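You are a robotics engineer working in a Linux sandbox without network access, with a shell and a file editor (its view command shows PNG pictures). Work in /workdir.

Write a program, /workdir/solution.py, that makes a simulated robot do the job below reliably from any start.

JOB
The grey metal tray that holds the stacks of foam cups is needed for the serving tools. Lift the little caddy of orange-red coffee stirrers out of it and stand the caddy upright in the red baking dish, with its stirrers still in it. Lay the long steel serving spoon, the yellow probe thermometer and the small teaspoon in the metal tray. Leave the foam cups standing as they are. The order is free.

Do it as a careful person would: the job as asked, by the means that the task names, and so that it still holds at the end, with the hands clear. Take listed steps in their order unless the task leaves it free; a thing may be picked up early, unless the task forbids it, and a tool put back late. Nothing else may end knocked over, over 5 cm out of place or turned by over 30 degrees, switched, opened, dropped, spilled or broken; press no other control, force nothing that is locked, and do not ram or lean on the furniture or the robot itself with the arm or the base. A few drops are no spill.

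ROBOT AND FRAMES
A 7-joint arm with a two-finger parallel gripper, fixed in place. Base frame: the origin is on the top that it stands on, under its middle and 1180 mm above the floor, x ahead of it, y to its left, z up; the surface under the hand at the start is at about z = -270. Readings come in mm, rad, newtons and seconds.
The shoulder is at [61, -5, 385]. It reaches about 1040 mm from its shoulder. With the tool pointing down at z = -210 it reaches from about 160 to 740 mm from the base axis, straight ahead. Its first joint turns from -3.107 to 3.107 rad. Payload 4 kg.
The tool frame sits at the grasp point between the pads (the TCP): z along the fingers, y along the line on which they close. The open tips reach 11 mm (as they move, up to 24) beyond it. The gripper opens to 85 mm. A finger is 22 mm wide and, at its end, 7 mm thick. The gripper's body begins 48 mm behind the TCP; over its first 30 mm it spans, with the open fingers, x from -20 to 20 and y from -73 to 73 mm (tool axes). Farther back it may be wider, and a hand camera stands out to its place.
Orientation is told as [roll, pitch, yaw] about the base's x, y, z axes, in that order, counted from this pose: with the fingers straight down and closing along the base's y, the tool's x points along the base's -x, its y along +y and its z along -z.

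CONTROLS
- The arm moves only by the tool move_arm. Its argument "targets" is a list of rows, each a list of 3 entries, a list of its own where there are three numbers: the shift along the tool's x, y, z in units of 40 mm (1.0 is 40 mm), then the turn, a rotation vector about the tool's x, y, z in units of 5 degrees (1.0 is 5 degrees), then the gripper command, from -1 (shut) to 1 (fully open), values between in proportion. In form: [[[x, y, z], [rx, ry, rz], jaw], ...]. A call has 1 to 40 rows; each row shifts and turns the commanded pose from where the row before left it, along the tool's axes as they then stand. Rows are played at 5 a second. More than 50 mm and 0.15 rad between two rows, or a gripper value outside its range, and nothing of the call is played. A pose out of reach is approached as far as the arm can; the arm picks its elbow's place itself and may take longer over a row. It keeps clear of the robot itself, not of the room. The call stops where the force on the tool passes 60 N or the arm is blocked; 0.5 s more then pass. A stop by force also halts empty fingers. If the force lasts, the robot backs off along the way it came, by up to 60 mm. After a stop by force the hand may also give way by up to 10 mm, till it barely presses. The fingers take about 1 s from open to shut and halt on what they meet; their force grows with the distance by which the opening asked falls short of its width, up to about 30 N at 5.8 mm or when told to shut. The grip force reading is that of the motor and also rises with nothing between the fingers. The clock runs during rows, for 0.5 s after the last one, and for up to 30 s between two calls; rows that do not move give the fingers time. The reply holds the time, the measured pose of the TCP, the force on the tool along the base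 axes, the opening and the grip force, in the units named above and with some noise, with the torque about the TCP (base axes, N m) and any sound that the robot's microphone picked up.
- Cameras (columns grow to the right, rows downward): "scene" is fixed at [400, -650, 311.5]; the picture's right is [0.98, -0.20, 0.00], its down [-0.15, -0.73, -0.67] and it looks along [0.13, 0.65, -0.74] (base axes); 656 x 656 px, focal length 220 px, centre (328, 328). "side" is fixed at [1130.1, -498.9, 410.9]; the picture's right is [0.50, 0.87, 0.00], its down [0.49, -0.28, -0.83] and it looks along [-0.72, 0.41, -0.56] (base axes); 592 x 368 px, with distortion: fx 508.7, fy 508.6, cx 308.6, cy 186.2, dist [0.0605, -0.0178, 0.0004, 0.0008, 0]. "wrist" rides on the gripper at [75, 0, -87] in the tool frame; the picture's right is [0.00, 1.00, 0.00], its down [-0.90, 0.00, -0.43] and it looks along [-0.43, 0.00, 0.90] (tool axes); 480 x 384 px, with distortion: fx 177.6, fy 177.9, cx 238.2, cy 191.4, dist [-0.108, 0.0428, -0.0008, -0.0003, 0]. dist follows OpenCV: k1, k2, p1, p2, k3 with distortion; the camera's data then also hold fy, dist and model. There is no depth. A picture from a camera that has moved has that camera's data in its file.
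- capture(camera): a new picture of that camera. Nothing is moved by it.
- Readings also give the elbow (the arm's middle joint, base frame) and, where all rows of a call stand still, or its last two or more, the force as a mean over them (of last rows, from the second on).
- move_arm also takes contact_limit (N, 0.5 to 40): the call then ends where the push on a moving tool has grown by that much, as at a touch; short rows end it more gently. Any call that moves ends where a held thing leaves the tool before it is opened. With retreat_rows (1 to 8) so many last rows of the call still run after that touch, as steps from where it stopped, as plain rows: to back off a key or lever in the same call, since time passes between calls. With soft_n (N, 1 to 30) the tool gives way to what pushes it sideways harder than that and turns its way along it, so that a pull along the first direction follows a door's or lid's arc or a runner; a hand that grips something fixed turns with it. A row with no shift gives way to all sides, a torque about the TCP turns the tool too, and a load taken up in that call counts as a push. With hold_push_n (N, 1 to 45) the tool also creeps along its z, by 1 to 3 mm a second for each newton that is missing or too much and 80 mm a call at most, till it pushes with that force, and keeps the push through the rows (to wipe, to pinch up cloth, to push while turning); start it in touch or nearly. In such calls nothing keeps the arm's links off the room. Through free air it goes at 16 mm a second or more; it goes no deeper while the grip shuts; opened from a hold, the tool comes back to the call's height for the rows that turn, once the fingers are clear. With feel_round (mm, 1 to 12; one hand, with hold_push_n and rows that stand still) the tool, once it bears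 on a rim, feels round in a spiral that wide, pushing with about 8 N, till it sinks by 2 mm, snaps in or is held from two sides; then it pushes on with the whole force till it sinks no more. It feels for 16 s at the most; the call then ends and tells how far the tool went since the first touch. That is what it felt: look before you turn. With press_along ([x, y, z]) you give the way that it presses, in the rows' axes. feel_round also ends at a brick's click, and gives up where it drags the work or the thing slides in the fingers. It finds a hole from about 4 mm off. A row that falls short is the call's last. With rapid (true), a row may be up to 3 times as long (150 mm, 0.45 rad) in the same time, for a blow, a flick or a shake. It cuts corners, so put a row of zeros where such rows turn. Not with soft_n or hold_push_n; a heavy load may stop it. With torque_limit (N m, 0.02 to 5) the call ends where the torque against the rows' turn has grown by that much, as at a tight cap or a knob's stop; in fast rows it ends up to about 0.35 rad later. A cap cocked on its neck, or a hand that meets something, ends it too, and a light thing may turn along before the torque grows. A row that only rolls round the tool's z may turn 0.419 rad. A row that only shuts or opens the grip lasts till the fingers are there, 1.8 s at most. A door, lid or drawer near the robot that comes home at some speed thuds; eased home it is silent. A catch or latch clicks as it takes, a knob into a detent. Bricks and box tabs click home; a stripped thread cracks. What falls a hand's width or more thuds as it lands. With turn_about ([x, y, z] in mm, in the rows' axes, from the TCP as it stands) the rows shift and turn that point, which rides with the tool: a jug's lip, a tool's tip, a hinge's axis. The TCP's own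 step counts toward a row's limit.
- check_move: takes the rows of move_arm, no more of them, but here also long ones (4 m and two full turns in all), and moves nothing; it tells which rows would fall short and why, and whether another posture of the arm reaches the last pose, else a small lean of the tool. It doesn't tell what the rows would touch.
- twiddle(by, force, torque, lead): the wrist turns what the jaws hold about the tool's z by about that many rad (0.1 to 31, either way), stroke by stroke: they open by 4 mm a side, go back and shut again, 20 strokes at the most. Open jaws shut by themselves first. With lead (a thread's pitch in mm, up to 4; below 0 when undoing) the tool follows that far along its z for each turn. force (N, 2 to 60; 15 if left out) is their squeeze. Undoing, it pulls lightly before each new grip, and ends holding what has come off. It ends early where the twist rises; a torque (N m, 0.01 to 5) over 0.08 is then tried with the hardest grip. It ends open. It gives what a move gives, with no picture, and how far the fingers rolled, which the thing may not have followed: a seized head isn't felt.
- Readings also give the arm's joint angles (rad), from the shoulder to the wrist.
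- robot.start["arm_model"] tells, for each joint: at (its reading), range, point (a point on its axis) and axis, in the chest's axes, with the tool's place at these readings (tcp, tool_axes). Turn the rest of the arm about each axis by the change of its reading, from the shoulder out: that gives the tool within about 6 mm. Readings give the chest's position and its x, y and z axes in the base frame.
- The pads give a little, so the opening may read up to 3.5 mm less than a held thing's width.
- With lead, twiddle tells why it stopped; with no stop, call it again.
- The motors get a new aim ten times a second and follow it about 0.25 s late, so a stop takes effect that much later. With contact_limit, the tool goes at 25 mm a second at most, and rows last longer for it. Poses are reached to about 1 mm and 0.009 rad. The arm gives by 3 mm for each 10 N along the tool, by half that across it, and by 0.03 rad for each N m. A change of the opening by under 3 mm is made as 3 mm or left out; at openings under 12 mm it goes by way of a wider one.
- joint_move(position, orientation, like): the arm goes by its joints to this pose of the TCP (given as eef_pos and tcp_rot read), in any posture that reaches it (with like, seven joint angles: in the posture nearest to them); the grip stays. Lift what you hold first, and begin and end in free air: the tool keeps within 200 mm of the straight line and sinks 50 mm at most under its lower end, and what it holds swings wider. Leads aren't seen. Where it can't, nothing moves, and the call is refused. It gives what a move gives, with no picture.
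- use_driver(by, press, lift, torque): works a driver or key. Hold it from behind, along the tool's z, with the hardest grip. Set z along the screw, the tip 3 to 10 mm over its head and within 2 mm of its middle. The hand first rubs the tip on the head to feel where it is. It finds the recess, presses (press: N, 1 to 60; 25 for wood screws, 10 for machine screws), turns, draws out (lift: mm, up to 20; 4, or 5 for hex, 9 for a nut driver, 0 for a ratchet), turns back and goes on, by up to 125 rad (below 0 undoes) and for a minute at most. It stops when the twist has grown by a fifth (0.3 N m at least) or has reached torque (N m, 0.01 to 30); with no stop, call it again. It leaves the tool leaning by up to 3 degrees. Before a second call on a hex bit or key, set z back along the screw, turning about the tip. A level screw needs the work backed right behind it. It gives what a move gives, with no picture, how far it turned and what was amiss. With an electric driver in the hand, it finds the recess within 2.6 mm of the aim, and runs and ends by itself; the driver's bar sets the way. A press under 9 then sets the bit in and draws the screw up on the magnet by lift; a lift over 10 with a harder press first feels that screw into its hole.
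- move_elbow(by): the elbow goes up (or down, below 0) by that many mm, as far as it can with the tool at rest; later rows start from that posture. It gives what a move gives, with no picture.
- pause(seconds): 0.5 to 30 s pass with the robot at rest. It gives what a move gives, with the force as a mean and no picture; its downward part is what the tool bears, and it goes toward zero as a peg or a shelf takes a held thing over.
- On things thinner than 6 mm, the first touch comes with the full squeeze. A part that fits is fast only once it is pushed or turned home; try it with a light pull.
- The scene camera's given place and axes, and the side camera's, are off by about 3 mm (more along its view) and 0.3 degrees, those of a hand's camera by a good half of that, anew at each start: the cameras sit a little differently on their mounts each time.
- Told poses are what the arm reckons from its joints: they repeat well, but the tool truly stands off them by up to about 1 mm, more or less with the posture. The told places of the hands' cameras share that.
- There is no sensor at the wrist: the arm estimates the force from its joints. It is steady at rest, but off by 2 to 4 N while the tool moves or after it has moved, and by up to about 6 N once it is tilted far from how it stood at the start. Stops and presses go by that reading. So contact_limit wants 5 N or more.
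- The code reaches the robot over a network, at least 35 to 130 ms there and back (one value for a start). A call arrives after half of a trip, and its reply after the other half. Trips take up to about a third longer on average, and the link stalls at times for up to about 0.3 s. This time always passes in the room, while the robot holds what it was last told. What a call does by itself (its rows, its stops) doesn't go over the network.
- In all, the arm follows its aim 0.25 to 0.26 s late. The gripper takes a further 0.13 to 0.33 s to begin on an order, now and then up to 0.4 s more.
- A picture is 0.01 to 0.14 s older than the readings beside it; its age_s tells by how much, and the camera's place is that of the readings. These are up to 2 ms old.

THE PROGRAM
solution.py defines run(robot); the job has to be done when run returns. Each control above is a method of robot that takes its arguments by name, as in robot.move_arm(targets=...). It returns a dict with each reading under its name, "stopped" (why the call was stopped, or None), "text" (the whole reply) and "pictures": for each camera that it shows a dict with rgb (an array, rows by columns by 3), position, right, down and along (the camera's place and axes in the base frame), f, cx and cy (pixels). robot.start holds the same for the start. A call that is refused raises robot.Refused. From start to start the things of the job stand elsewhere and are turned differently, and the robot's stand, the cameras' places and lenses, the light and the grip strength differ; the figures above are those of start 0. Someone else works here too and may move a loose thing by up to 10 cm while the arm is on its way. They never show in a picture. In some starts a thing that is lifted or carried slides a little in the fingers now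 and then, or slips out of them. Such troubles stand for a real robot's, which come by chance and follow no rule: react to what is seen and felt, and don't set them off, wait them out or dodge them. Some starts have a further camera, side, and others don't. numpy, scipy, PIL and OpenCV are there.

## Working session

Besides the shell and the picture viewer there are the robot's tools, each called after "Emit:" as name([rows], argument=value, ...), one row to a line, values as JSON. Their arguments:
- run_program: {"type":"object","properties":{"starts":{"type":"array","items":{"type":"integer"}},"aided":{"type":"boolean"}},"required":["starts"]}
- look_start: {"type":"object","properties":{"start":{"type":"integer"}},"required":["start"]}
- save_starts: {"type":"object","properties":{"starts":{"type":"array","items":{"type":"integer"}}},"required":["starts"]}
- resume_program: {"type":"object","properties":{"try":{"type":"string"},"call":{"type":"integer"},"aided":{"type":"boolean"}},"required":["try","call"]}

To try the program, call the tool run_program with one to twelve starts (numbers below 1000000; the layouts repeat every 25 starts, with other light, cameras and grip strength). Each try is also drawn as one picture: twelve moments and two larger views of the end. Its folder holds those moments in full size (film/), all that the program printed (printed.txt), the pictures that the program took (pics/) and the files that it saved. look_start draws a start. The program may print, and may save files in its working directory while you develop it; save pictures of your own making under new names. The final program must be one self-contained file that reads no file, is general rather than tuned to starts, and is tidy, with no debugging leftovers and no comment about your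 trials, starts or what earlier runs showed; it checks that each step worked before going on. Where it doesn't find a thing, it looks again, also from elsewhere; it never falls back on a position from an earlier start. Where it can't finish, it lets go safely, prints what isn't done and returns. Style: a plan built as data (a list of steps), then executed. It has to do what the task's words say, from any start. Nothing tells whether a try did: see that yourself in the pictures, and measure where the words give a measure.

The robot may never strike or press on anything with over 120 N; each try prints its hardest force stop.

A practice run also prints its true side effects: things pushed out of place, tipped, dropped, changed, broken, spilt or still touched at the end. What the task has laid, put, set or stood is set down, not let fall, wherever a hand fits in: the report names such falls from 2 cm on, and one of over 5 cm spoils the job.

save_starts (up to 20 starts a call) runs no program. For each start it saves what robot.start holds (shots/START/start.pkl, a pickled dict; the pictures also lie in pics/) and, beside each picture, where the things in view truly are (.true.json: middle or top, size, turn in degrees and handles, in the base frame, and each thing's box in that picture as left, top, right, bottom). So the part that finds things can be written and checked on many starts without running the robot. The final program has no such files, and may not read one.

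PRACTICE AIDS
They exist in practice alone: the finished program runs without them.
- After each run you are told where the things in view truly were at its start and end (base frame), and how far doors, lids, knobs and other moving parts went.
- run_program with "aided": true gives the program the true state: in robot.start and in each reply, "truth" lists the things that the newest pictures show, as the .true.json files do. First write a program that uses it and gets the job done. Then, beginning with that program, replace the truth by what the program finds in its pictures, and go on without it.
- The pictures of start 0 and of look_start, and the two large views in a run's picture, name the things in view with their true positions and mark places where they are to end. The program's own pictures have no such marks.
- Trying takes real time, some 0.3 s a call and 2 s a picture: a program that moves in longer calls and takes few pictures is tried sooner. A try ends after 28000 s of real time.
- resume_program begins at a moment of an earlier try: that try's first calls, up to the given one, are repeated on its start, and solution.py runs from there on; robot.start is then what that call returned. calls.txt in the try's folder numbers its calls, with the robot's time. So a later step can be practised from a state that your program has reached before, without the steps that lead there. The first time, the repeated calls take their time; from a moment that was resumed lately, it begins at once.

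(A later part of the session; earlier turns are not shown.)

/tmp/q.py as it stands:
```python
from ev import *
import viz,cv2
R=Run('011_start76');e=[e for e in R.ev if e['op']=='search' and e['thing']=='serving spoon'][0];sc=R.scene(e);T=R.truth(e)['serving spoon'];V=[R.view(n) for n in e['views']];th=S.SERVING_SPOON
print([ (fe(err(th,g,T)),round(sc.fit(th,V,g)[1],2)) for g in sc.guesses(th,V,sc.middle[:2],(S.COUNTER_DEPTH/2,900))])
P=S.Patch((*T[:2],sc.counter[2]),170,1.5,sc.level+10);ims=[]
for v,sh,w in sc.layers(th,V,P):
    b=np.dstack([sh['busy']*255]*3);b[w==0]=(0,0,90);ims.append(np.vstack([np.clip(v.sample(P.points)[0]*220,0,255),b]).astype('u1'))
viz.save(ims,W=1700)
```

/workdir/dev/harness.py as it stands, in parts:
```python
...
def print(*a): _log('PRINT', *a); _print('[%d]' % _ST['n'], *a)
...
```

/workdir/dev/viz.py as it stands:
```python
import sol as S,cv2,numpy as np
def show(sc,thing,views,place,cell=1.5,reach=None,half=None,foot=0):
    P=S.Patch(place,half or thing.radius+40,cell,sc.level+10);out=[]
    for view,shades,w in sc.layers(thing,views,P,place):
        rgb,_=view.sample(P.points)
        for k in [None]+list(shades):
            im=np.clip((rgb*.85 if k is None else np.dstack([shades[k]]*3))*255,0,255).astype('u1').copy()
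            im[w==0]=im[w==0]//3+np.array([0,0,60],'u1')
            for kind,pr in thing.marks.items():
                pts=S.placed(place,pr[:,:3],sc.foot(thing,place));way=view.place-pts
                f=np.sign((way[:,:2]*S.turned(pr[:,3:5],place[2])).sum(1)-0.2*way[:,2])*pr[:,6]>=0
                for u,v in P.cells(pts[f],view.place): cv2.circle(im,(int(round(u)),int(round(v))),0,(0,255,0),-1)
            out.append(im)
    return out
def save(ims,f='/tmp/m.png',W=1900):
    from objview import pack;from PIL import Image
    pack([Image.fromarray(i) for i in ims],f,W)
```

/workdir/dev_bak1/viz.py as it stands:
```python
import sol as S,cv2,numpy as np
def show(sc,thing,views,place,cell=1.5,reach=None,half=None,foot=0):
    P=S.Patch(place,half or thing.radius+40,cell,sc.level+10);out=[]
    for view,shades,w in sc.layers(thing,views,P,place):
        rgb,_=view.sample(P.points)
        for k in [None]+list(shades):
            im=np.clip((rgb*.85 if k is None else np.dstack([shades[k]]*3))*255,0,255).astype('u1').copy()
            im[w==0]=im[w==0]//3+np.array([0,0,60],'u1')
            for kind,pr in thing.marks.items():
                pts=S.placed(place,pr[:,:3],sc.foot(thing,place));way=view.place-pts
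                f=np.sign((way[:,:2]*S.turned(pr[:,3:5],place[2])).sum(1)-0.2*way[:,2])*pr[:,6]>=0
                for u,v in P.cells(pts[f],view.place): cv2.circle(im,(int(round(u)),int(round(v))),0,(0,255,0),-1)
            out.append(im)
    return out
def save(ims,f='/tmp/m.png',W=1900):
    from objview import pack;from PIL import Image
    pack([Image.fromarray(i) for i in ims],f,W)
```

```bash
cd /workdir; ls runs/013_start121 runs/013_start121/film; sed -n 1,215p runs/013_start121/log.txt | cut -c1-200
```

```text
runs/013_start121:
calls.txt
film
film.png
log.txt
pics
printed.txt
rec.pkl
solution.py

runs/013_start121/film:
00_0s.png
01_22s.png
02_64s.png
03_88s.png
04_107s.png
05_129s.png
06_161s.png
07_190s.png
08_246s.png
09_283s.png
10_318s.png
11_385s.png
[2 3s] move 9  (253 481 504)(3.14 -0.00 0.00) w 85.1 F (-1 -0 1) q (1.1 0.5 -0.1 0.8 0.1 1.8 1.9)  
[4 5s] hop 0.46 (253 481 504)(2.65 -0.00 0.00) w 85.1 F (0 0 -1) q (1.2 0.5 -0.0 0.8 0.0 1.8 1.5)  
[5 7s] hop 0.46 (253 481 504)(2.16 -0.00 0.01) w 85.1 F (-1 0 1) q (1.2 0.5 0.0 0.8 -0.0 1.8 1.0)  
[7 9s] hop 0.49 (253 481 504)(1.68 -0.00 0.01) w 85.1 F (-0 0 0) q (1.2 0.5 0.0 0.8 -0.0 1.8 0.5)  
[8 11s] hop 0.50 (253 481 504)(1.19 -0.00 -0.00) w 85.1 F (-1 1 1) q (1.2 0.5 -0.0 0.8 0.0 1.8 -0.0)  
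[9 11s] settle_level True level -7.3 score 0.55 err (-2.7 -1.5 0.5)
[10 15s] hop 0.32 (182 427 505)(1.31 0.00 -0.00) w 85.1 F (0 1 -0) q (1.2 0.3 -0.1 1.2 0.0 1.7 0.0)  
[10 15s] REFUSED (111 374 504) (1.4 0.2 0.0 1.4 0.0 1.6 0.0) it found no way there; nothing moved
[11 17s] move 6  (110 375 504)(1.43 -0.00 0.00) w 85.1 F (0 2 1) q (1.1 0.2 -0.4 1.4 0.1 1.6 -0.1)  
[12 17s] settle_level True level 28.1 score 0.37 err (10.7 3.5 2.1)
[12 17s] find_counter offset -202 yaw 135.0
[13 22s] hop 0.40 (209 345 451)(1.49 -0.00 -0.00) w 85.1 F (-0 1 1) q (1.1 0.2 -0.1 1.5 0.0 1.4 0.3)  
[15 24s] hop 0.36 (288 427 450)(1.42 -0.00 -0.00) w 85.1 F (-2 -0 1) q (1.1 0.4 -0.0 1.2 0.0 1.5 0.3)  
[16 26s] hop 0.58 (366 509 451)(1.35 -0.00 0.00) w 85.1 F (-2 0 1) q (1.0 0.8 -0.0 0.6 0.0 1.8 0.3)  
[18 28s] hop 0.31 (441 564 473)(0.98 0.30 0.00) w 85.1 F (-0 1 0) q (1.0 0.7 0.0 0.6 -0.0 1.5 0.0)  
[19 28s] settle_level True level -5.5 score 0.50 err (-2.3 0.3 0.4)
[19 28s] find_counter offset -204 yaw 135.0
[19 28s] find_joints offset -206 yaw 135.5
[19 28s] search metal tray 8 r 0.32 score 0.32 err (4.8 -3.0 0.0) tz (3.0, 0) 2.4s 
[19 28s] search stirrer caddy 7 r 0.24 score 0.24 err (3.4 -1.6 -1.0) tz (27.0, 0) 2.6s 
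[19 28s] search probe thermometer 7 r 0.33 score 0.33 err (-4.6 0.9 0.5) tz (10.0, 0) 3.8s 
[19 28s] search wooden spoon 7 r 0.46 score 0.46 err None tz None 4.5s 
[19 28s] search serving spoon 7 r 0.19 score 0.19 err (628.0 110.1 135.9) tz (11.0, 0) 6.7s BAD
[19 28s] search teaspoon 7 r 0.14 score 0.14 err (-310.8 -392.9 -156.6) tz (7.0, 0) 7.1s BAD
[20 59s] hop 0.21 (464 562 374)(0.95 0.25 0.00) w 85.1 F (-0 -0 2) q (0.9 0.8 0.0 0.8 -0.0 1.3 0.0)  
[21 60s] hop 0.13 (486 559 276)(0.92 0.20 0.00) w 85.1 F (1 1 0) q (0.9 0.9 0.0 0.9 -0.0 1.2 0.0)  
[22 61s] hop 0.16 (509 557 178)(0.90 0.15 0.00) w 85.1 F (-1 0 0) q (0.9 1.1 0.0 0.8 -0.0 1.1 0.0)  
[23 61s] update stirrer caddy 1 r 0.45 score 0.45 err (1.7 0.1 -0.6) tz (27.0, 0) 0.5s 
[24 63s] move 3  (508 557 177)(0.89 0.15 0.00) w 85.1 F (-1 0 0) q (0.9 1.1 0.0 0.8 -0.0 1.1 0.0)  
[25 64s] hop 0.20 (556 615 108)(0.78 0.29 -0.00) w 85.1 F (0 0 2) q (0.9 1.3 0.1 0.6 -0.0 1.0 -0.1)  
[26 64s] still_there stirrer caddy 1 r 1.00 score 0.39 err (2.7 1.8 -0.6) tz (27.0, 0) 0.0s 
[27 69s] move 19 6 (558 616 38)(0.78 0.30 0.00) w 85.1 F (1 0 1) q (0.9 1.4 0.1 0.6 -0.0 0.8 -0.1)  
[28 71s] move 3  (557 616 39)(0.77 0.30 0.00) w 69.9 F (1 0 1) q (0.9 1.4 0.1 0.6 -0.0 0.8 -0.1)  
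[29 73s] move 6  (557 615 78)(0.78 0.30 0.00) w 69.9 F (0 0 0) q (0.9 1.3 0.1 0.6 -0.0 0.9 -0.1)  
[29 73s] pick_up stirrer caddy (0 3 41)(4.71 0.30 0.00)
[30 75s] hop 0.03 (557 616 94)(0.78 0.30 0.00) w 69.9 F (-0 0 1) q (0.9 1.3 0.1 0.6 -0.0 0.9 -0.1)  
[31 77s] hop 0.62 (448 574 100)(0.94 0.30 -0.00) w 69.9 F (1 -0 2) q (1.0 1.0 0.0 1.2 0.0 0.6 -0.1)  
[32 79s] hop 0.39 (338 532 105)(1.11 0.30 -0.00) w 69.9 F (-1 0 0) q (1.1 0.9 -0.0 1.6 0.0 0.3 0.0)  
[33 80s] hop 0.30 (229 490 110)(1.27 0.30 0.00) w 69.9 F (1 2 0) q (1.2 0.8 -0.0 1.9 0.1 0.1 -0.0)  
[34 82s] hop 0.23 (120 447 116)(1.44 0.30 -0.00) w 69.9 F (-0 -0 1) q (1.4 0.7 0.0 2.2 0.0 0.0 -0.0)  
[36 82s] still_there baking dish 2 r 1.00 score 0.48 err (-2.4 0.0 0.7) tz (5.0, 0) 0.4s 
[37 88s] move 24 6 (120 447 40)(1.43 0.30 0.00) w 69.9 F (1 -0 2) q (1.4 0.9 0.0 2.1 0.0 -0.2 -0.0) stopped in row 21: the force on the tool changed by as much as was asked; the commanded pose now lie
[38 89s] move 3  (120 447 40)(1.43 0.30 0.00) w 84.7 F (1 -0 1) q (1.4 0.9 0.0 2.1 0.0 -0.2 -0.0)  
[39 90s] move 4  (120 447 52)(1.43 0.30 0.00) w 84.7 F (0 -0 -0) q (1.4 0.9 0.0 2.2 0.0 -0.2 -0.0)  
[40 92s] move 6  (121 447 117)(1.43 0.30 0.00) w 84.7 F (0 1 0) q (1.4 0.7 -0.0 2.2 0.0 0.0 -0.0)  
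[41 95s] hop 0.64 (114 398 187)(1.43 0.00 0.00) w 84.7 F (0 1 -1) q (1.4 0.5 -0.0 2.0 0.0 0.6 -0.0)  
[42 95s] update stirrer caddy 1 r 0.44 score 0.44 err (2.1 -0.6 0.1) tz (28.0, 0) 0.5s 
[44 95s] still_there baking dish 2 r 1.00 score 0.58 err (-2.4 -0.1 0.7) tz (5.0, 0) 0.4s 
[45 98s] hop 0.20 (208 453 183)(1.40 0.07 0.00) w 84.7 F (-0 1 0) q (1.2 0.6 -0.1 1.8 0.0 0.7 0.1)  
[46 100s] hop 0.24 (302 508 178)(1.37 0.14 0.01) w 84.7 F (-0 -0 0) q (1.1 0.7 -0.1 1.6 0.0 0.7 0.3)  
[47 101s] hop 0.30 (395 564 173)(1.34 0.22 0.00) w 84.7 F (-1 -0 -0) q (1.0 0.9 -0.1 1.3 0.0 0.8 0.3)  
[48 103s] hop 0.43 (489 618 169)(1.31 0.29 0.00) w 84.7 F (-1 0 1) q (0.9 1.1 -0.1 0.8 -0.0 0.9 0.4)  
[49 103s] update serving spoon 1 r 0.27 score 0.27 err (627.0 109.0 135.5) tz (11.0, 0) 1.3s BAD
[50 107s] hop 0.58 (444 645 214)(0.86 0.30 0.01) w 84.7 F (0 0 0) q (1.1 1.0 0.1 0.8 -0.0 1.0 -0.2)  
[51 110s] hop 0.56 (399 671 260)(0.41 0.30 -0.00) w 84.7 F (0 1 1) q (1.3 1.1 0.3 0.6 -0.0 1.3 -0.7)  
[52 110s] update serving spoon 2 r 0.27 score 0.27 err (628.4 109.3 135.9) tz (11.0, 0) 1.8s BAD
[53 114s] hop 0.55 (435 610 266)(0.86 0.37 -0.00) w 84.7 F (1 1 1) q (1.1 0.8 0.1 1.1 0.0 0.8 -0.2)  
[54 117s] hop 0.64 (471 548 274)(1.30 0.45 0.00) w 84.7 F (-1 0 0) q (0.7 0.8 -0.3 1.3 0.0 0.7 0.4)  
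[55 117s] update serving spoon 2 r 0.26 score 0.26 err (629.7 108.3 134.8) tz (11.0, 0) 1.9s BAD
[56 122s] hop 0.66 (441 613 194)(0.86 0.44 -0.00) w 84.7 F (1 1 2) q (1.1 0.9 0.1 1.3 0.0 0.5 -0.2)  
[57 124s] hop 0.65 (410 677 113)(0.41 0.45 -0.00) w 84.7 F (0 1 1) q (1.4 1.2 0.4 0.9 -0.0 0.8 -0.9)  
[58 124s] update serving spoon 2 r 0.28 score 0.28 err (627.3 108.9 135.9) tz (11.0, 0) 1.8s BAD
[59 129s] move 3  (410 677 113)(0.41 0.45 0.00) w 37.6 F (0 1 2) q (1.4 1.2 0.4 0.9 -0.0 0.8 -0.9)  
[60 131s] hop 0.25 (494 713 61)(0.29 0.60 0.09) w 37.6 F (-0 2 2) q (1.3 1.4 0.5 0.7 -0.0 0.7 -1.0)  
[61 131s] still_there serving spoon 1 r 0.00 score 0.07 err (627.3 108.9 135.9) tz (11.0, 0) 0.1s  MOVED
[61 131s] PRINT serving spoon: the serving spoon is no longer where it was
[62 132s] move 4  (494 714 74)(0.29 0.60 0.09) w 37.6 F (-0 1 1) q (1.3 1.4 0.4 0.7 0.0 0.7 -1.0)  
[63 134s] move 4  (494 714 112)(0.29 0.60 0.09) w 37.6 F (-1 2 2) q (1.3 1.3 0.4 0.7 0.0 0.7 -0.9)  
[64 136s] hop 0.56 (435 652 170)(0.70 0.30 0.00) w 37.6 F (1 1 0) q (1.1 1.1 0.1 0.9 -0.0 0.9 -0.4)  
[65 136s] update serving spoon 1 r 0.29 score 0.29 err (597.5 140.5 135.4) tz (11.0, 0) 1.3s BAD
[66 140s] hop 0.37 (359 657 259)(0.45 0.30 -0.00) w 37.6 F (0 1 1) q (1.3 1.0 0.3 0.8 -0.0 1.1 -0.8)  
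[67 140s] update serving spoon 2 r 0.28 score 0.28 err (629.0 108.5 136.0) tz (11.0, 0) 1.7s BAD
[68 144s] hop 0.57 (422 626 269)(0.88 0.30 -0.00) w 37.6 F (-1 0 1) q (1.1 0.9 0.1 0.9 -0.0 1.0 -0.2)  
[69 147s] hop 0.58 (484 595 280)(1.31 0.30 -0.00) w 37.6 F (1 1 1) q (0.9 0.9 -0.1 0.8 -0.0 1.1 0.4)  
[70 147s] update serving spoon 2 r 0.28 score 0.28 err (629.6 109.5 136.3) tz (11.0, 0) 1.8s BAD
[71 150s] move 3  (484 596 279)(1.31 0.30 -0.00) w 37.6 F (0 1 1) q (0.9 0.9 -0.1 0.8 -0.0 1.1 0.4)  
[72 152s] hop 0.38 (488 636 207)(0.97 0.40 0.03) w 37.6 F (1 1 2) q (1.0 1.0 -0.0 1.0 -0.0 0.8 0.0)  
[73 155s] hop 0.44 (491 676 134)(0.64 0.50 0.05) w 37.6 F (0 0 1) q (1.1 1.1 0.2 0.9 -0.0 0.6 -0.4)  
[74 157s] hop 0.54 (494 715 62)(0.31 0.60 0.09) w 37.6 F (1 1 3) q (1.3 1.4 0.4 0.7 0.0 0.7 -1.0)  
[75 160s] move 16 6 (495 717 27)(0.30 0.60 0.09) w 37.6 F (0 1 4) q (1.3 1.5 0.5 0.6 -0.0 0.7 -1.0) stopped in row 12: the force on the tool changed by as much as was asked; the commanded pose now lie
[76 161s] move 14 6 (495 717 27)(0.30 0.60 0.08) w 37.6 F (0 1 4) q (1.3 1.5 0.5 0.6 -0.0 0.7 -1.0) stopped in row 5: the force on the tool changed by as much as was asked; the commanded pose now lies
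[76 161s] touched 5.0 level -0.5
[77 162s] move 2  (494 715 27)(0.30 0.60 0.09) w 37.6 F (1 2 2) q (1.3 1.5 0.5 0.6 -0.0 0.6 -1.0)  
[78 164s] move 3  (495 715 28)(0.30 0.60 0.09) w 8.4 F (1 2 2) q (1.3 1.5 0.5 0.6 -0.0 0.6 -1.0)  
[79 166s] move 7  (494 716 68)(0.31 0.60 0.09) w 8.4 F (-0 1 1) q (1.3 1.4 0.4 0.7 0.0 0.7 -1.0)  
[79 166s] pick_up serving spoon (26 2 29)(3.14 0.60 0.09)
[80 169s] hop 0.26 (464 691 69)(0.31 0.60 0.09) w 8.4 F (1 1 2) q (1.4 1.3 0.5 0.9 0.0 0.5 -1.0)  
[81 170s] hop 0.07 (492 664 69)(0.32 0.60 0.07) w 0.0 F (2 -1 1) q (1.3 1.3 0.4 1.0 0.0 0.5 -0.9) the held thing left the tool; the commanded pose is now the measured one 
[81 170s] PRINT serving spoon: the held thing left the tool; the commanded pose is now the measured one
[82 172s] move 3  (487 668 68)(0.33 0.60 0.07) w 24.9 F (-0 0 1) q (1.3 1.3 0.4 1.0 0.0 0.5 -0.9)  
[83 173s] move 4  (487 668 81)(0.33 0.60 0.07) w 24.9 F (-1 1 0) q (1.3 1.3 0.4 1.0 0.0 0.5 -0.9)  
[84 175s] move 4  (487 667 115)(0.33 0.60 0.07) w 24.9 F (-0 1 2) q (1.3 1.2 0.4 1.0 0.0 0.5 -0.9)  
[85 177s] hop 0.33 (470 645 149)(0.50 0.38 0.04) w 24.9 F (-0 1 0) q (1.1 1.1 0.2 0.9 0.0 0.8 -0.6)  
[86 179s] hop 0.43 (453 623 182)(0.68 0.15 -0.00) w 24.9 F (-0 0 0) q (1.0 1.2 0.1 0.6 -0.0 1.2 -0.3)  
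[87 179s] update serving spoon 1 r 0.16 score 0.16 err (583.6 87.4 137.6) tz (11.0, 0) 1.4s BAD
[88 183s] hop 0.47 (415 593 264)(0.68 0.30 0.00) w 24.9 F (1 1 0) q (1.1 0.8 0.1 1.1 0.0 0.9 -0.4)  
[89 183s] update serving spoon 2 r 0.10 score 0.10 err (583.6 87.4 137.6) tz (11.0, 0) 1.7s BAD
[90 186s] hop 0.18 (408 595 334)(0.68 0.29 0.00) w 24.9 F (0 -0 -0) q (1.1 0.8 0.1 1.0 0.0 1.1 -0.4)  
[91 188s] hop 0.21 (401 597 404)(0.68 0.29 0.00) w 24.9 F (0 1 0) q (1.1 0.8 0.1 0.8 0.0 1.3 -0.4)  
[93 190s] hop 0.32 (339 511 422)(0.75 -0.00 -0.00) w 24.9 F (-0 0 1) q (1.1 0.7 0.0 0.8 -0.0 1.6 -0.3)  
[95 192s] hop 0.51 (260 427 422)(0.82 0.00 -0.00) w 24.9 F (0 1 -0) q (1.1 0.4 0.0 1.3 -0.0 1.4 -0.3)  
[96 194s] hop 0.34 (182 343 423)(0.90 0.01 0.00) w 24.9 F (-0 1 0) q (1.2 0.1 -0.1 1.7 0.0 1.3 -0.3)  
[97 194s] search probe thermometer 3 r 0.43 score 0.43 err (-2.9 2.2 0.7) tz (10.0, 0) 2.4s 
[97 194s] search serving spoon 3 r 0.15 score 0.15 err (6.6 6.2 -1.9) tz (11.0, 0) 4.4s 
[97 194s] search teaspoon 3 r 0.18 score 0.18 err (-1.1 -3.9 -6.0) tz (7.0, 5) 4.6s 
[98 208s] hop 0.43 (203 290 343)(0.36 0.05 0.00) w 24.9 F (-0 0 1) q (1.4 0.1 0.3 2.0 0.0 1.0 -0.8)  
[99 210s] hop 0.45 (224 236 262)(-0.17 0.10 0.00) w 24.9 F (0 1 1) q (1.5 0.2 0.5 2.3 0.0 0.7 -1.2)  
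[100 212s] hop 0.36 (246 182 182)(-0.72 0.15 0.00) w 24.9 F (0 2 2) q (1.3 0.4 0.4 2.4 -0.0 0.4 -1.6)  
[101 212s] update serving spoon 1 r 0.43 score 0.43 err (6.7 -2.4 0.8) tz (11.0, 0) 1.2s 
[102 215s] move 3  (246 182 182)(-0.72 0.15 0.00) w 38.0 F (0 2 2) q (1.3 0.4 0.4 2.4 -0.0 0.4 -1.6)  
[103 218s] hop 0.56 (263 175 154)(-0.27 0.04 -0.05) w 38.0 F (-1 1 1) q (0.9 0.5 0.1 2.4 0.0 0.3 -1.0)  
[104 220s] hop 0.52 (280 167 125)(0.18 -0.07 -0.09) w 38.0 F (0 1 1) q (0.7 0.6 0.1 2.3 0.0 0.4 -0.5)  
[105 222s] hop 0.45 (297 161 97)(0.63 -0.19 -0.13) w 38.0 F (-0 1 0) q (0.8 0.7 0.2 2.2 0.0 0.4 -0.1)  
[106 224s] hop 0.35 (313 153 69)(1.07 -0.30 -0.17) w 38.0 F (-1 1 0) q (1.0 0.8 0.3 2.2 0.0 0.4 0.3)  
[107 225s] hop 0.03 (322 145 69)(1.07 -0.30 -0.17) w 38.0 F (-1 2 1) q (1.0 0.8 0.3 2.2 0.0 0.4 0.3)  
[108 225s] still_there serving spoon 1 r 1.00 score 0.30 err (5.8 -0.1 0.8) tz (11.0, 0) 0.1s 
[109 228s] move 17 6 (321 145 28)(1.08 -0.30 -0.17) w 38.0 F (-0 2 0) q (1.0 1.0 0.3 2.2 0.0 0.3 0.3) stopped in row 13: the force on the tool changed by as much as was asked; the commanded pose now l
[109 228s] touched -0.3 level -0.8
[110 229s] move 2  (321 145 29)(1.08 -0.30 -0.17) w 38.0 F (0 1 -0) q (1.0 1.0 0.3 2.2 0.0 0.3 0.3)  
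[111 231s] move 3  (321 145 29)(1.08 -0.30 -0.17) w 8.7 F (0 1 -0) q (1.0 1.0 0.3 2.2 0.0 0.3 0.3)  
[112 233s] move 7  (321 146 70)(1.07 -0.30 -0.18) w 8.7 F (0 1 -2) q (1.0 0.8 0.3 2.2 0.0 0.4 0.3)  
[112 233s] pick_up serving spoon (20 3 30)(0.00 -0.30 -0.17)
[113 236s] hop 0.08 (321 146 99)(1.07 -0.30 -0.18) w 8.7 F (-1 -0 -1) q (1.0 0.8 0.4 2.2 0.0 0.5 0.3)  
[114 237s] hop 0.28 (323 252 99)(1.07 -0.30 -0.18) w 8.7 F (-1 0 -1) q (1.2 0.8 0.3 1.9 -0.0 0.7 0.2)  
[115 239s] hop 0.33 (325 357 99)(1.07 -0.30 -0.18) w 8.7 F (-1 1 -1) q (1.2 0.9 0.3 1.6 -0.0 1.0 0.1)  
[116 241s] hop 0.47 (385 406 99)(1.61 -0.30 -0.14) w 8.7 F (-1 1 -1) q (1.2 1.0 0.3 1.4 0.0 0.9 0.6)  
[117 243s] hop 0.54 (444 455 99)(2.14 -0.30 -0.10) w 8.7 F (-1 1 -0) q (1.2 1.1 0.3 1.2 0.0 0.9 1.1)  
[118 246s] hop 0.59 (503 504 98)(2.69 -0.30 -0.05) w 8.7 F (-0 1 0) q (1.1 1.1 0.3 1.1 0.0 0.9 1.7)  
[119 248s] hop 0.57 (563 553 99)(3.23 -0.30 -0.00) w 8.7 F (-1 0 -0) q (1.0 1.2 0.2 0.8 0.0 0.9 2.3)  
[120 249s] hop 0.03 (562 553 82)(3.23 -0.30 -0.00) w 8.7 F (-1 1 0) q (1.0 1.3 0.2 0.8 0.1 0.9 2.3)  
[122 249s] still_there metal tray 2 r 1.00 score 0.37 err (-0.3 -1.4 -0.7) tz (25.0, 0) 0.5s 
[123 254s] move 18 6 (562 554 34)(3.23 -0.30 -0.00) w 8.7 F (0 1 1) q (1.0 1.3 0.2 0.8 0.1 0.9 2.2) stopped in row 16: the force on the tool changed by as much as was asked; the commanded pose now lie
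[124 255s] move 3  (562 553 34)(3.23 -0.30 -0.00) w 24.9 F (-0 1 1) q (1.0 1.3 0.2 0.8 0.1 0.9 2.2)  
[125 257s] move 4  (563 553 45)(3.23 -0.30 -0.00) w 24.9 F (-0 1 1) q (1.0 1.3 0.2 0.8 0.1 0.9 2.2)  
[126 258s] move 4  (562 553 80)(3.23 -0.30 -0.00) w 24.9 F (0 1 1) q (1.0 1.3 0.2 0.8 0.1 0.9 2.2)  
[127 260s] hop 0.35 (564 534 106)(2.78 -0.19 -0.00) w 24.9 F (0 1 -0) q (0.9 1.3 0.2 0.5 -0.0 1.3 1.9)  
[128 262s] hop 0.39 (566 517 131)(2.32 -0.07 -0.00) w 24.9 F (-0 1 0) q (0.8 1.4 0.1 0.3 -0.1 1.5 1.5)  
[129 264s] hop 0.40 (568 498 156)(1.87 0.03 -0.00) w 24.9 F (-0 1 1) q (0.8 1.2 -0.0 0.5 -0.0 1.4 1.1)  
[130 266s] hop 0.41 (570 479 182)(1.42 0.15 -0.00) w 24.9 F (-1 1 -0) q (0.7 1.1 -0.1 0.8 -0.0 1.1 0.7)  
[131 266s] update serving spoon 1 r 0.54 score 0.54 err (5.2 -2.6 -0.2) tz (15.0, 3) 1.3s 
[133 266s] still_there metal tray 2 r 1.00 score 0.34 err (2.3 -3.8 0.6) tz (25.0, 0) 0.7s 
[134 271s] hop 0.19 (484 510 185)(1.39 0.11 0.00) w 24.9 F (0 -1 -1) q (0.8 1.0 -0.1 1.0 0.0 1.0 0.5)  
[135 272s] hop 0.17 (398 542 187)(1.36 0.07 -0.00) w 24.9 F (1 0 1) q (1.0 0.9 -0.0 1.1 -0.0 1.0 0.4)  
[136 273s] hop 0.19 (310 574 189)(1.33 0.03 -0.00) w 24.9 F (-0 -0 1) q (1.2 0.9 0.0 1.1 -0.0 1.1 0.2)  
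[137 275s] hop 0.17 (222 604 192)(1.31 -0.00 -0.00) w 24.9 F (0 1 1) q (1.3 0.9 0.0 1.1 -0.0 1.1 0.0)  
[138 275s] update probe thermometer 1 r 0.62 score 0.62 err (-3.9 -0.8 1.0) tz (10.0, 0) 0.8s 
[139 279s] move 3  (223 604 192)(1.31 0.00 0.00) w 62.9 F (0 1 1) q (1.3 0.9 0.0 1.1 -0.0 1.1 0.0)  
[140 281s] hop 0.40 (240 611 152)(1.70 0.03 -0.00) w 62.9 F (-0 1 2) q (1.3 1.0 -0.0 1.1 0.0 1.0 0.4)  
[141 283s] hop 0.43 (256 617 114)(2.09 0.07 -0.00) w 62.9 F (-0 0 0) q (1.2 1.1 -0.1 1.1 0.0 1.0 0.8)  
[142 286s] hop 0.45 (273 623 74)(2.48 0.10 0.00) w 62.9 F (-0 1 1) q (1.2 1.2 -0.1 1.0 -0.0 1.0 1.3)  
[143 286s] still_there probe thermometer 1 r 1.00 score 0.61 err (-3.0 -2.8 0.8) tz (10.0, 0) 0.1s 
[144 290s] move 20 6 (273 623 19)(2.48 0.10 -0.00) w 62.9 F (-2 -0 1) q (1.2 1.3 -0.1 1.0 0.0 0.9 1.3) stopped in row 17: the force on the tool changed by as much as was asked; the commanded pose now 
[144 290s] touched 0.4 level -0.4
[145 291s] move 3  (272 623 25)(2.48 0.10 -0.01) w 62.9 F (-1 1 -0) q (1.2 1.2 -0.1 1.0 0.0 0.9 1.3)  
[146 293s] move 3  (272 623 26)(2.47 0.10 0.00) w 38.0 F (-1 1 0) q (1.2 1.2 -0.1 1.0 0.0 0.9 1.3)  
[147 294s] move 6  (272 623 65)(2.48 0.10 0.00) w 38.0 F (-1 1 -1) q (1.1 1.2 -0.1 1.0 0.0 1.0 1.3)  
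[147 294s] pick_up probe thermometer (50 -0 26)(3.14 0.10 0.00)
[148 297s] hop 0.02 (272 623 80)(2.48 0.10 -0.00) w 38.0 F (-0 0 -2) q (1.1 1.2 -0.1 1.0 0.0 1.0 1.3)  
[149 298s] hop 0.32 (377 602 80)(2.01 0.10 -0.01) w 38.0 F (-0 1 -0) q (1.0 1.2 -0.1 0.9 -0.0 1.0 1.0)  
[150 300s] hop 0.34 (480 578 80)(1.53 0.10 -0.00) w 38.0 F (-0 -0 -1) q (0.9 1.3 -0.0 0.7 -0.0 1.1 0.6)  
[151 302s] hop 0.39 (540 520 80)(1.06 0.10 -0.01) w 38.0 F (0 1 -1) q (0.8 1.2 -0.0 0.8 0.0 1.0 0.2)  
[152 304s] hop 0.38 (600 462 80)(0.58 0.10 0.00) w 38.0 F (-0 1 -1) q (0.7 1.2 0.0 0.8 0.0 1.0 -0.1)  
[153 305s] hop 0.01 (600 462 76)(0.58 0.10 0.00) w 38.0 F (0 1 -0) q (0.7 1.2 0.0 0.8 0.0 1.0 -0.1)  
[155 305s] still_there metal tray 2 r 1.00 score 0.17 err (5.7 -6.4 -0.4) tz (25.0, 0) 0.5s 
[156 309s] move 18 6 (599 462 30)(0.57 0.10 0.00) w 38.0 F (1 1 1) q (0.7 1.3 0.0 0.8 0.0 1.0 -0.1) stopped in row 15: the force on the tool changed by as much as was asked; the commanded pose now lie
[157 311s] move 3  (599 462 30)(0.57 0.10 0.00) w 52.1 F (0 1 0) q (0.7 1.3 0.0 0.8 0.0 1.0 -0.1)  
[158 312s] move 5  (599 461 41)(0.57 0.10 0.00) w 52.1 F (0 1 -1) q (0.7 1.3 0.0 0.8 0.0 1.0 -0.1)  
[159 314s] move 4  (599 462 86)(0.57 0.10 0.00) w 52.1 F (-1 0 0) q (0.7 1.2 0.0 0.8 0.0 1.0 -0.1)  
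[160 317s] hop 0.55 (561 481 182)(0.10 0.15 -0.00) w 52.1 F (1 1 0) q (0.8 1.0 0.1 0.9 0.0 1.1 -0.7)  
[161 317s] update probe thermometer 1 r 0.60 score 0.60 err (-1.6 -1.4 0.2) tz (14.0, 0) 0.7s 
[163 317s] still_there metal tray 2 r 1.00 score 0.37 err (3.5 -5.9 -0.4) tz (25.0, 0) 0.6s 
[164 320s] hop 0.15 (479 547 183)(0.25 0.15 -0.00) w 52.1 F (0 1 1) q (1.0 1.0 0.1 0.9 0.0 1.1 -0.7)  
[165 322s] hop 0.15 (399 612 183)(0.40 0.15 -0.00) w 52.1 F (-0 0 1) q (1.1 1.1 0.1 0.9 0.0 1.1 -0.7)  
[166 322s] update teaspoon 1 r 0.18 score 0.18 err (-1.1 -3.9 -6.0) tz (7.0, 5) 1.2s BAD
[167 326s] hop 0.34 (401 573 224)(0.70 0.22 0.00) w 52.1 F (-1 0 1) q (1.1 0.9 0.1 1.2 0.0 0.9 -0.4)  
[168 328s] hop 0.35 (403 535 264)(1.00 0.30 -0.00) w 52.1 F (-1 1 0) q (1.0 0.7 -0.0 1.4 0.0 0.8 -0.0)  
[169 328s] update teaspoon 2 r 0.19 score 0.19 err (-1.1 -3.9 -6.0) tz (7.0, 5) 1.6s BAD
[170 332s] hop 0.33 (412 550 323)(1.00 0.23 -0.00) w 52.1 F (-0 -0 0) q (1.0 0.7 -0.0 1.1 0.0 1.1 -0.0)  
[171 333s] hop 0.40 (421 564 383)(1.00 0.15 0.00) w 52.1 F (1 0 -0) q (1.0 0.8 -0.0 0.7 0.0 1.5 -0.0)  
[172 333s] update teaspoon 2 r 0.20 score 0.20 err (-1.1 -3.9 -6.0) tz (7.0, 5) 1.5s BAD
[173 337s] hop 0.44 (439 551 295)(1.20 0.25 0.00) w 52.1 F (-1 0 2) q (0.9 0.8 -0.1 1.1 0.0 1.0 0.2)  
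[174 339s] hop 0.34 (457 537 207)(1.40 0.36 0.00) w 52.1 F (0 0 1) q (0.7 0.8 -0.2 1.3 -0.0 0.7 0.6)  
[175 341s] hop 0.33 (476 525 119)(1.60 0.45 -0.00) w 52.1 F (1 1 1) q (0.5 1.0 -0.4 1.4 0.0 0.5 0.9)  
[176 341s] update teaspoon 2 r 0.20 score 0.20 err (-1.1 -3.9 -6.0) tz (7.0, 5) 1.7s BAD
[177 345s] hop 0.21 (477 532 214)(1.49 0.40 -0.00) w 52.1 F (0 0 1) q (0.6 0.9 -0.3 1.3 0.0 0.7 0.7)  
[178 346s] hop 0.27 (478 539 310)(1.39 0.35 -0.00) w 52.1 F (0 0 0) q (0.7 0.8 -0.3 1.1 0.0 1.0 0.5)  
[179 348s] hop 0.36 (479 545 404)(1.28 0.30 0.00) w 52.1 F (0 0 0) q (0.8 0.8 -0.2 0.8 0.0 1.3 0.4)  
[181 350s] hop 0.16 (418 523 414)(1.32 0.15 0.00) w 52.1 F (0 0 0) q (0.9 0.7 -0.1 0.8 0.0 1.5 0.3)  
[182 351s] hop 0.15 (356 500 423)(1.35 0.00 -0.00) w 52.1 F (0 0 1) q (1.0 0.7 -0.0 0.8 0.0 1.6 0.3)  
[184 353s] hop 0.51 (273 419 423)(1.28 0.00 0.00) w 52.1 F (0 1 0) q (1.1 0.4 -0.0 1.3 0.0 1.4 0.2)  
[185 355s] hop 0.34 (189 338 423)(1.21 -0.00 -0.00) w 52.1 F (-0 1 1) q (1.1 0.1 -0.1 1.7 0.0 1.4 -0.0)  
[186 355s] search teaspoon 3 r 0.21 score 0.21 err (-74.1 128.9 -33.5) tz (7.0, 5) 4.5s BAD
[187 361s] hop 0.16 (266 373 374)(1.19 0.02 -0.00) w 52.1 F (-1 0 1) q (1.0 0.3 -0.0 1.6 0.0 1.2 0.1)  
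[188 362s] hop 0.18 (344 408 327)(1.17 0.05 0.00) w 52.1 F (0 -0 1) q (0.9 0.5 -0.0 1.5 -0.0 1.1 0.2)  
[189 364s] hop 0.20 (423 444 278)(1.15 0.09 0.00) w 52.1 F (-0 -1 -0) q (0.8 0.7 -0.0 1.3 0.0 1.1 0.3)  
[190 365s] hop 0.25 (500 478 230)(1.13 0.12 -0.00) w 52.1 F (-0 2 0) q (0.8 0.9 -0.0 1.1 -0.0 1.1 0.3)  
[191 367s] hop 0.38 (577 514 182)(1.11 0.15 0.00) w 52.1 F (-0 1 2) q (0.7 1.1 -0.0 0.7 -0.0 1.2 0.4)  
[192 367s] update teaspoon 1 r 0.31 score 0.31 err (-129.6 175.6 -33.5) tz (7.0, 5) 1.2s BAD
[193 370s] hop 0.35 (591 497 265)(0.75 0.30 -0.00) w 52.1 F (0 -1 -0) q (0.8 0.9 0.0 0.9 -0.0 1.0 0.0)  
[194 370s] update teaspoon 2 r 0.31 score 0.31 err (-133.2 178.5 140.1) tz (7.0, 5) 1.6s BAD
[195 374s] hop 0.24 (578 481 375)(0.75 0.30 -0.00) w 52.1 F (-0 -1 1) q (0.7 0.8 0.0 0.8 -0.0 1.2 0.0)  
[196 374s] update teaspoon 2 r 0.34 score 0.34 err (-124.6 171.8 140.1) tz (7.0, 5) 1.4s BAD
[198 374s] still_there metal tray 2 r 1.00 score 0.34 err (3.5 -5.9 0.3) tz (3.0, 0) 0.6s 
[199 378s] move 3  (578 481 374)(0.75 0.30 -0.00) w 84.7 F (-0 -0 1) q (0.7 0.8 0.0 0.8 -0.0 1.2 0.0)  
[200 380s] hop 0.30 (467 466 386)(1.07 0.22 -0.00) w 84.7 F (0 0 2) q (0.8 0.6 -0.1 1.1 0.0 1.2 0.2)  
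[201 381s] hop 0.19 (356 450 399)(1.40 0.15 0.00) w 84.7 F (-0 0 0) q (0.9 0.5 -0.1 1.3 0.0 1.3 0.4)  
[202 383s] hop 0.18 (247 435 410)(1.72 0.07 -0.00) w 84.7 F (1 0 0) q (1.0 0.4 -0.1 1.4 0.0 1.3 0.5)  
[202 383s] REFUSED (136 420 423) (1.4 0.3 0.0 1.5 0.0 1.4 0.6) it found no way there; nothing moved
[203 385s] move 7  (136 420 423)(2.04 0.01 -0.00) w 84.7 F (1 1 0) q (1.2 0.3 -0.3 1.5 0.1 1.4 0.6)  
[204 385s] PRINT The job is done.
```

```bash
cd /workdir/dev; cat v6.py q.py ev.py e1.py; ls ../runs/013_start121/pics | head -80
```

```text
from ev import *
import viz,sys,cv2
# v6.py run thing op [k]: the views of an event, with the true place (green) and the believed one (magenta)
R=Run(sys.argv[1]);th=[t for k,t in TH.items() if sys.argv[2] in k][0]
ev=[e for e in R.ev if e['op']==sys.argv[3] and e['thing']==th.name];e=ev[int(sys.argv[4]) if sys.argv[4:] else 0];sc=R.scene(e)
T=R.truth(e).get(th.name);nxt=R.ev[min([i for i,x in enumerate(R.ev) if x is e][0]+1,len(R.ev)-1)];F=nxt['places'].get(th.name)
ims=[]
for n in e['views']:
    c=R.pic(n);im=c['rgb'].copy()
    for pl,col in((T,(0,255,0)),(F,(255,0,255))):
        if pl is None: continue
        pr=np.vstack([p for _,p in th.marks]);pts=pr[:,:3]+np.column_stack([pr[:,3:5]*12,0*pr[:,0]])
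        for u,w in cam.project(c,S.placed(pl,pts[::3],sc.level)): cv2.circle(im,(int(u),int(w)),1,col,-1)
    ims.append(im)
viz.save(ims,W=1940)
from ev import *
import viz,cv2,sys
ims=[]
for arg in sys.argv[1:]:
    name,key,cnt=arg.split(':');th=[t for k,t in TH.items() if key in k][0]
    R=Run(name);e=[e for e in R.ev if e['op']=='search' and e['thing']==th.name][0];sc=R.scene(e);T=R.truth(e)[th.name];V=[R.view(n) for n in e['views']]
    print(name,'%.2f'%sc.fit(th,V,T)[1],[ (fe(err(th,g,T)),round(sc.fit(th,V,g)[1],2)) for g in sc.guesses(th,V,sc.middle[:2],(S.COUNTER_DEPTH/2,900))])
    P=S.Patch((*T[:2],sc.counter[2]),160,1.6,sc.level+10);L=sc.layers(th,V,P)
    for v,sh,w in sorted(L,key=lambda l:-l[2].mean())[:int(cnt)]:
        b=np.dstack([list(sh.values())[0]*255]*3);b[w==0]=(0,0,90);rgb=v.sample(P.points)[0];ims.append(np.vstack([np.clip(rgb*220,0,255),b]).astype('u1'))
        if th is S.THERMOMETER: print(v.sample(S.placed(T,np.array([[20.,0,19],[50,15,19],[50,-15,19],[104,0,19],[0,80,0]]),sc.level)[None])[0].round(2).tolist())
viz.save(ims,W=1700)
# offline access to recorded runs
import sol as S,pickle,glob,numpy as np,cam,os
TH={t.name:t for t in (S.TRAY,S.DISH,S.CADDY,S.SERVING_SPOON,S.THERMOMETER,S.TEASPOON,S.WOODEN_SPOON)}
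class Run:
    def __init__(s,name):
        s.name=name;s.dir='/workdir/runs/'+name
        rec,s.ev=pickle.load(open(s.dir+'/rec.pkl','rb'));s.rec={r['n']:r for r in rec};s.cache={}
        fs=[f for f in sorted(glob.glob(s.dir+'/pics/*.png'),key=lambda f:int(os.path.basename(f).split('_')[0])) if '/000_' not in f];assert len(fs)==len(rec),(name,len(fs),len(rec))
        for r,f in zip(rec,fs): r['file']=f;assert r['cam'] in f
    def pic(s,n):
        r=s.rec[n];return cam.load(r['file'])
    def view(s,n):
        if n not in s.cache:
            r=s.rec[n];s.cache[n]=S.View(s.pic(n),S.carried(r['pose'][None],r['balls'] if 'balls' in r else S.hand_balls(round(min(r['opening'],85))))[0])
        return s.cache[n]
    def scene(s,e):
        sc=S.Scene();sc.level=e['level'];sc.counter=np.load(s.dir+'/counter.npy') if os.path.exists(s.dir+'/counter.npy') else e['counter'];sc.places={TH[k]:v for k,v in e['places'].items()};return sc
    def truth(s,e): return s.rec[max(e['views'])]['truth'] if e['views'] else {}
def runs(pat='00[78]*'): return [Run(os.path.basename(os.path.dirname(f))) for f in sorted(glob.glob(f'/workdir/runs/{pat}/rec.pkl'))]
def err(th,p,t):
    m=np.pi if th is S.DISH else 2*np.pi
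    return np.r_[S.relative(t,p[:2]),np.degrees((p[2]-t[2]+m/2)%m-m/2)]
def fe(e): return '(%4.0f %4.0f %4.0f)'%tuple(e)
# e1.py pattern things ops [k=v ...]
import os;os.environ['OMP_NUM_THREADS']=os.environ['OPENBLAS_NUM_THREADS']='1'
from ev import *
import sys,cv2,collections,multiprocessing as mp
cv2.setNumThreads(1)
pat,names,ops=sys.argv[1],sys.argv[2].split(','),sys.argv[3].split(',');VERB=0
for kv in sys.argv[4:]:
    k,v=kv.split('=')
    if k=='v': VERB=int(v)
    else: S.P[k]=float(v)
def one(name):
    R=Run(name);out=[]
    for e in R.ev:
        th=TH[e['thing']]
        if e['op'] not in ops or not any(n in th.name for n in names) or not e['views']: continue
        T=R.truth(e).get(th.name)
        if T is None: continue
        sc=R.scene(e);ns=[n for n in e['views'] if th.floor or R.rec[n]['cam']=='wrist'];V=[R.view(n) for n in ns]
        if any(np.hypot(*(R.rec[n]['truth'].get(th.name,T)-T)[:2])>5 for n in ns): continue
        c=None if th.floor else sc.container_at(T)
        if e['op']=='confirm':
            b=sc.places[th]
            if np.hypot(*(b-T)[:2])>12: continue
            p,q,_=sc.fit(th,V,b,tether=S.P['tether']);f=[sc.fit(th,V,S.compose(b,d),tether=S.P['tether']) for d in ((0,45,0.2),(10,-45,0),(50,25,0))]
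            f=[(x[1],x[0]) for x in f if np.hypot(*(x[0]-T)[:2])>15]
        else:
            G=sc.guesses(th,V,*((sc.middle[:2],(S.COUNTER_DEPTH/2,900)) if e['op']=='search' else (sc.places[th][:2],130)))
            F=[sc.fit(th,V,g)[:2] for g in G]
            good=lambda p:np.hypot(*err(th,p,T)[:2])<(25 if e['op']=='search' else 14) and (abs(err(th,p,T)[2])<20 or (e['op']=='search' and not th.floor))
            p,q=max([x for x in F if good(x[0])],key=lambda x:x[1],default=(T,-sc.fit(th,V,T)[1]));f=[(x[1],x[0]) for x in F if not good(x[0])]
        fq,fp=max(f,key=lambda x:x[0],default=(0,T))
        out.append(dict(key=(th.name,e['op'],c.name[-4:] if c else ''),run=name,n=ns[-1],q=q,fq=fq,e=err(th,p,T),fe=err(th,fp,T),fp=fp,p=p))
    return out
if __name__=='__main__':
    rs=[os.path.basename(os.path.dirname(f)) for p in pat.split(',') for f in sorted(glob.glob(f'/workdir/runs/{p}/rec.pkl'))]
    with mp.Pool(2) as pool: A=sum(pool.map(one,rs,1),[])
    pickle.dump(A,open('/tmp/e1.pkl','wb'));D=collections.defaultdict(list)
    for a in A: D[a['key']].append(a)
    for k,L in sorted(D.items()):
        q=np.array([a['q'] for a in L]);f=np.array([a['fq'] for a in L]);E=np.abs([a['e'] for a in L])
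        print('%-34s n%3d wrong %d true min %.2f med %.2f | false med %.2f max %.2f | margin %.2f | err max %s'%(' '.join(k),len(L),(q<=f).sum(),q.min(),np.median(q),np.median(f),f.max(),(q-f).min(),fe(E.max(0))))
        for a in sorted(L,key=lambda a:a['q']-a['fq'])[:VERB]: print('      ',a['run'],a['n'],'%.2f'%a['q'],fe(a['e']),'false %.2f'%a['fq'],fe(a['fe']))
000_scene.json
000_scene.png
000_side.json
000_side.png
000_wrist.json
000_wrist.png
001_scene.json
001_scene.png
003_wrist.json
003_wrist.png
007_wrist.json
007_wrist.png
010_wrist.json
010_wrist.png
015_wrist.json
015_wrist.png
018_wrist.json
018_wrist.png
021_wrist.json
021_wrist.png
024_wrist.json
024_wrist.png
029_wrist.json
029_wrist.png
033_wrist.json
033_wrist.png
044_wrist.json
044_wrist.png
045_scene.json
045_scene.png
053_wrist.json
053_wrist.png
054_wrist.json
054_wrist.png
055_scene.json
055_scene.png
061_wrist.json
061_wrist.png
065_wrist.json
065_wrist.png
069_wrist.json
069_wrist.png
073_wrist.json
073_wrist.png
077_wrist.json
077_wrist.png
082_wrist.json
082_wrist.png
084_wrist.json
084_wrist.png
088_wrist.json
088_wrist.png
108_wrist.json
108_wrist.png
111_wrist.json
111_wrist.png
114_wrist.json
114_wrist.png
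117_wrist.json
117_wrist.png
120_wrist.json
120_wrist.png
125_wrist.json
125_wrist.png
133_wrist.json
133_wrist.png
148_wrist.json
148_wrist.png
149_scene.json
149_scene.png
159_wrist.json
159_wrist.png
160_wrist.json
160_wrist.png
161_scene.json
161_scene.png
166_wrist.json
166_wrist.png
172_wrist.json
172_wrist.png
```

View /workdir/runs/013_start121/film.png

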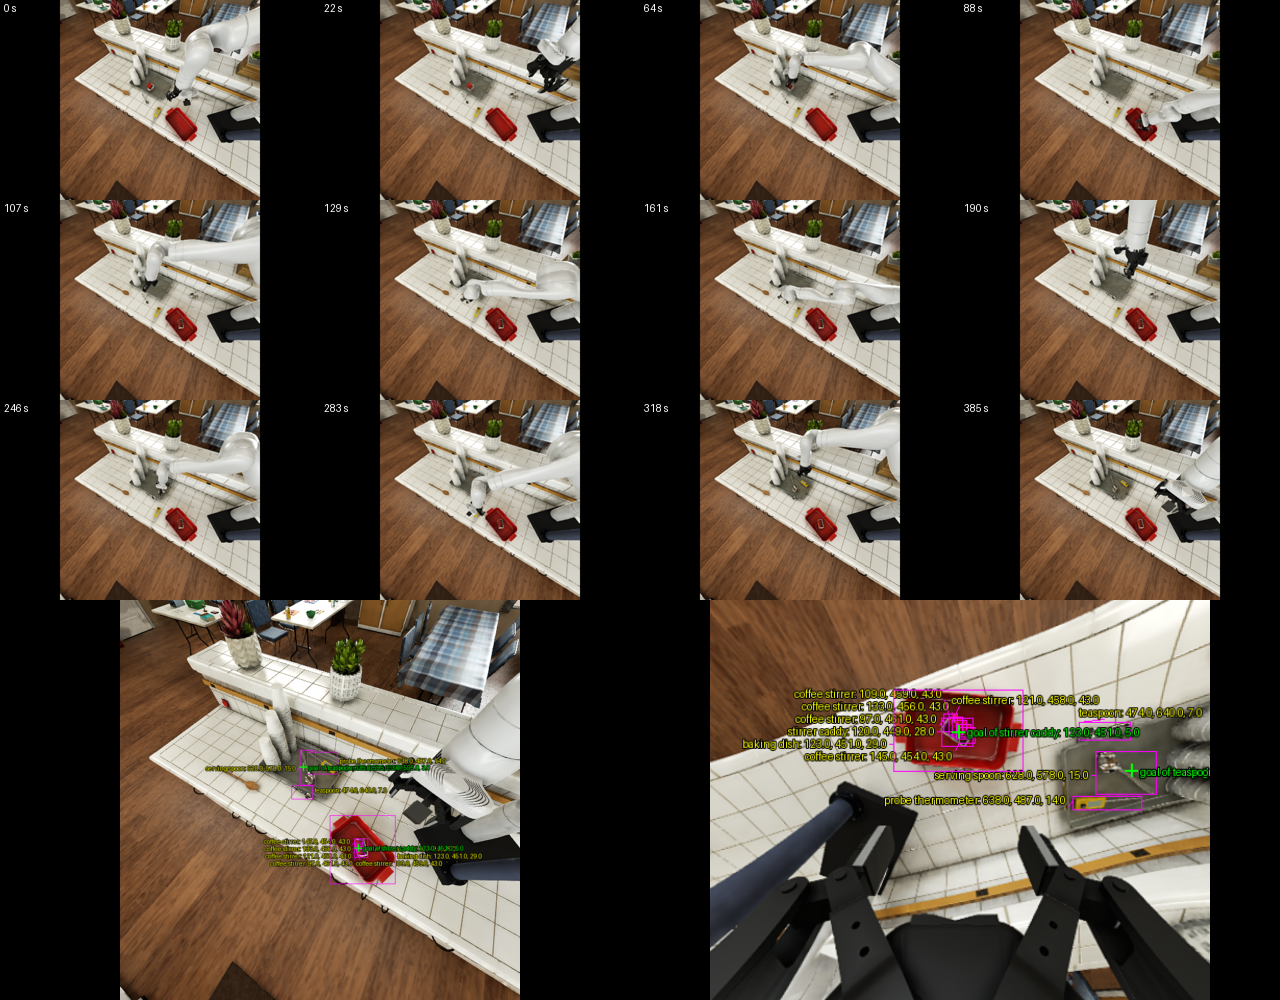

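```bash
cd /workdir/dev; rm -f /tmp/m.png; python3 v6.py 013_start121 serving update 3; cp /tmp/m.png /tmp/a.png; python3 v6.py 013_start121 tea update 1; cp /tmp/m.png /tmp/b.png;  python3 v6.py 013_start121 tea update 5; cp /tmp/m.png /tmp/c.png; python3 - <<E
import cv2,numpy as np
ims=[cv2.imread(f'/tmp/{k}.png') for k in 'abc'];w=max(i.shape[1] for i in ims)
cv2.imwrite('/tmp/m.png',np.vstack([np.pad(i,((0,0),(0,w-i.shape[1]),(0,0))) for i in ims]));print([i.shape for i in ims])
E
```

```text
[(388, 1940, 3), (388, 1940, 3), (388, 1940, 3)]
```

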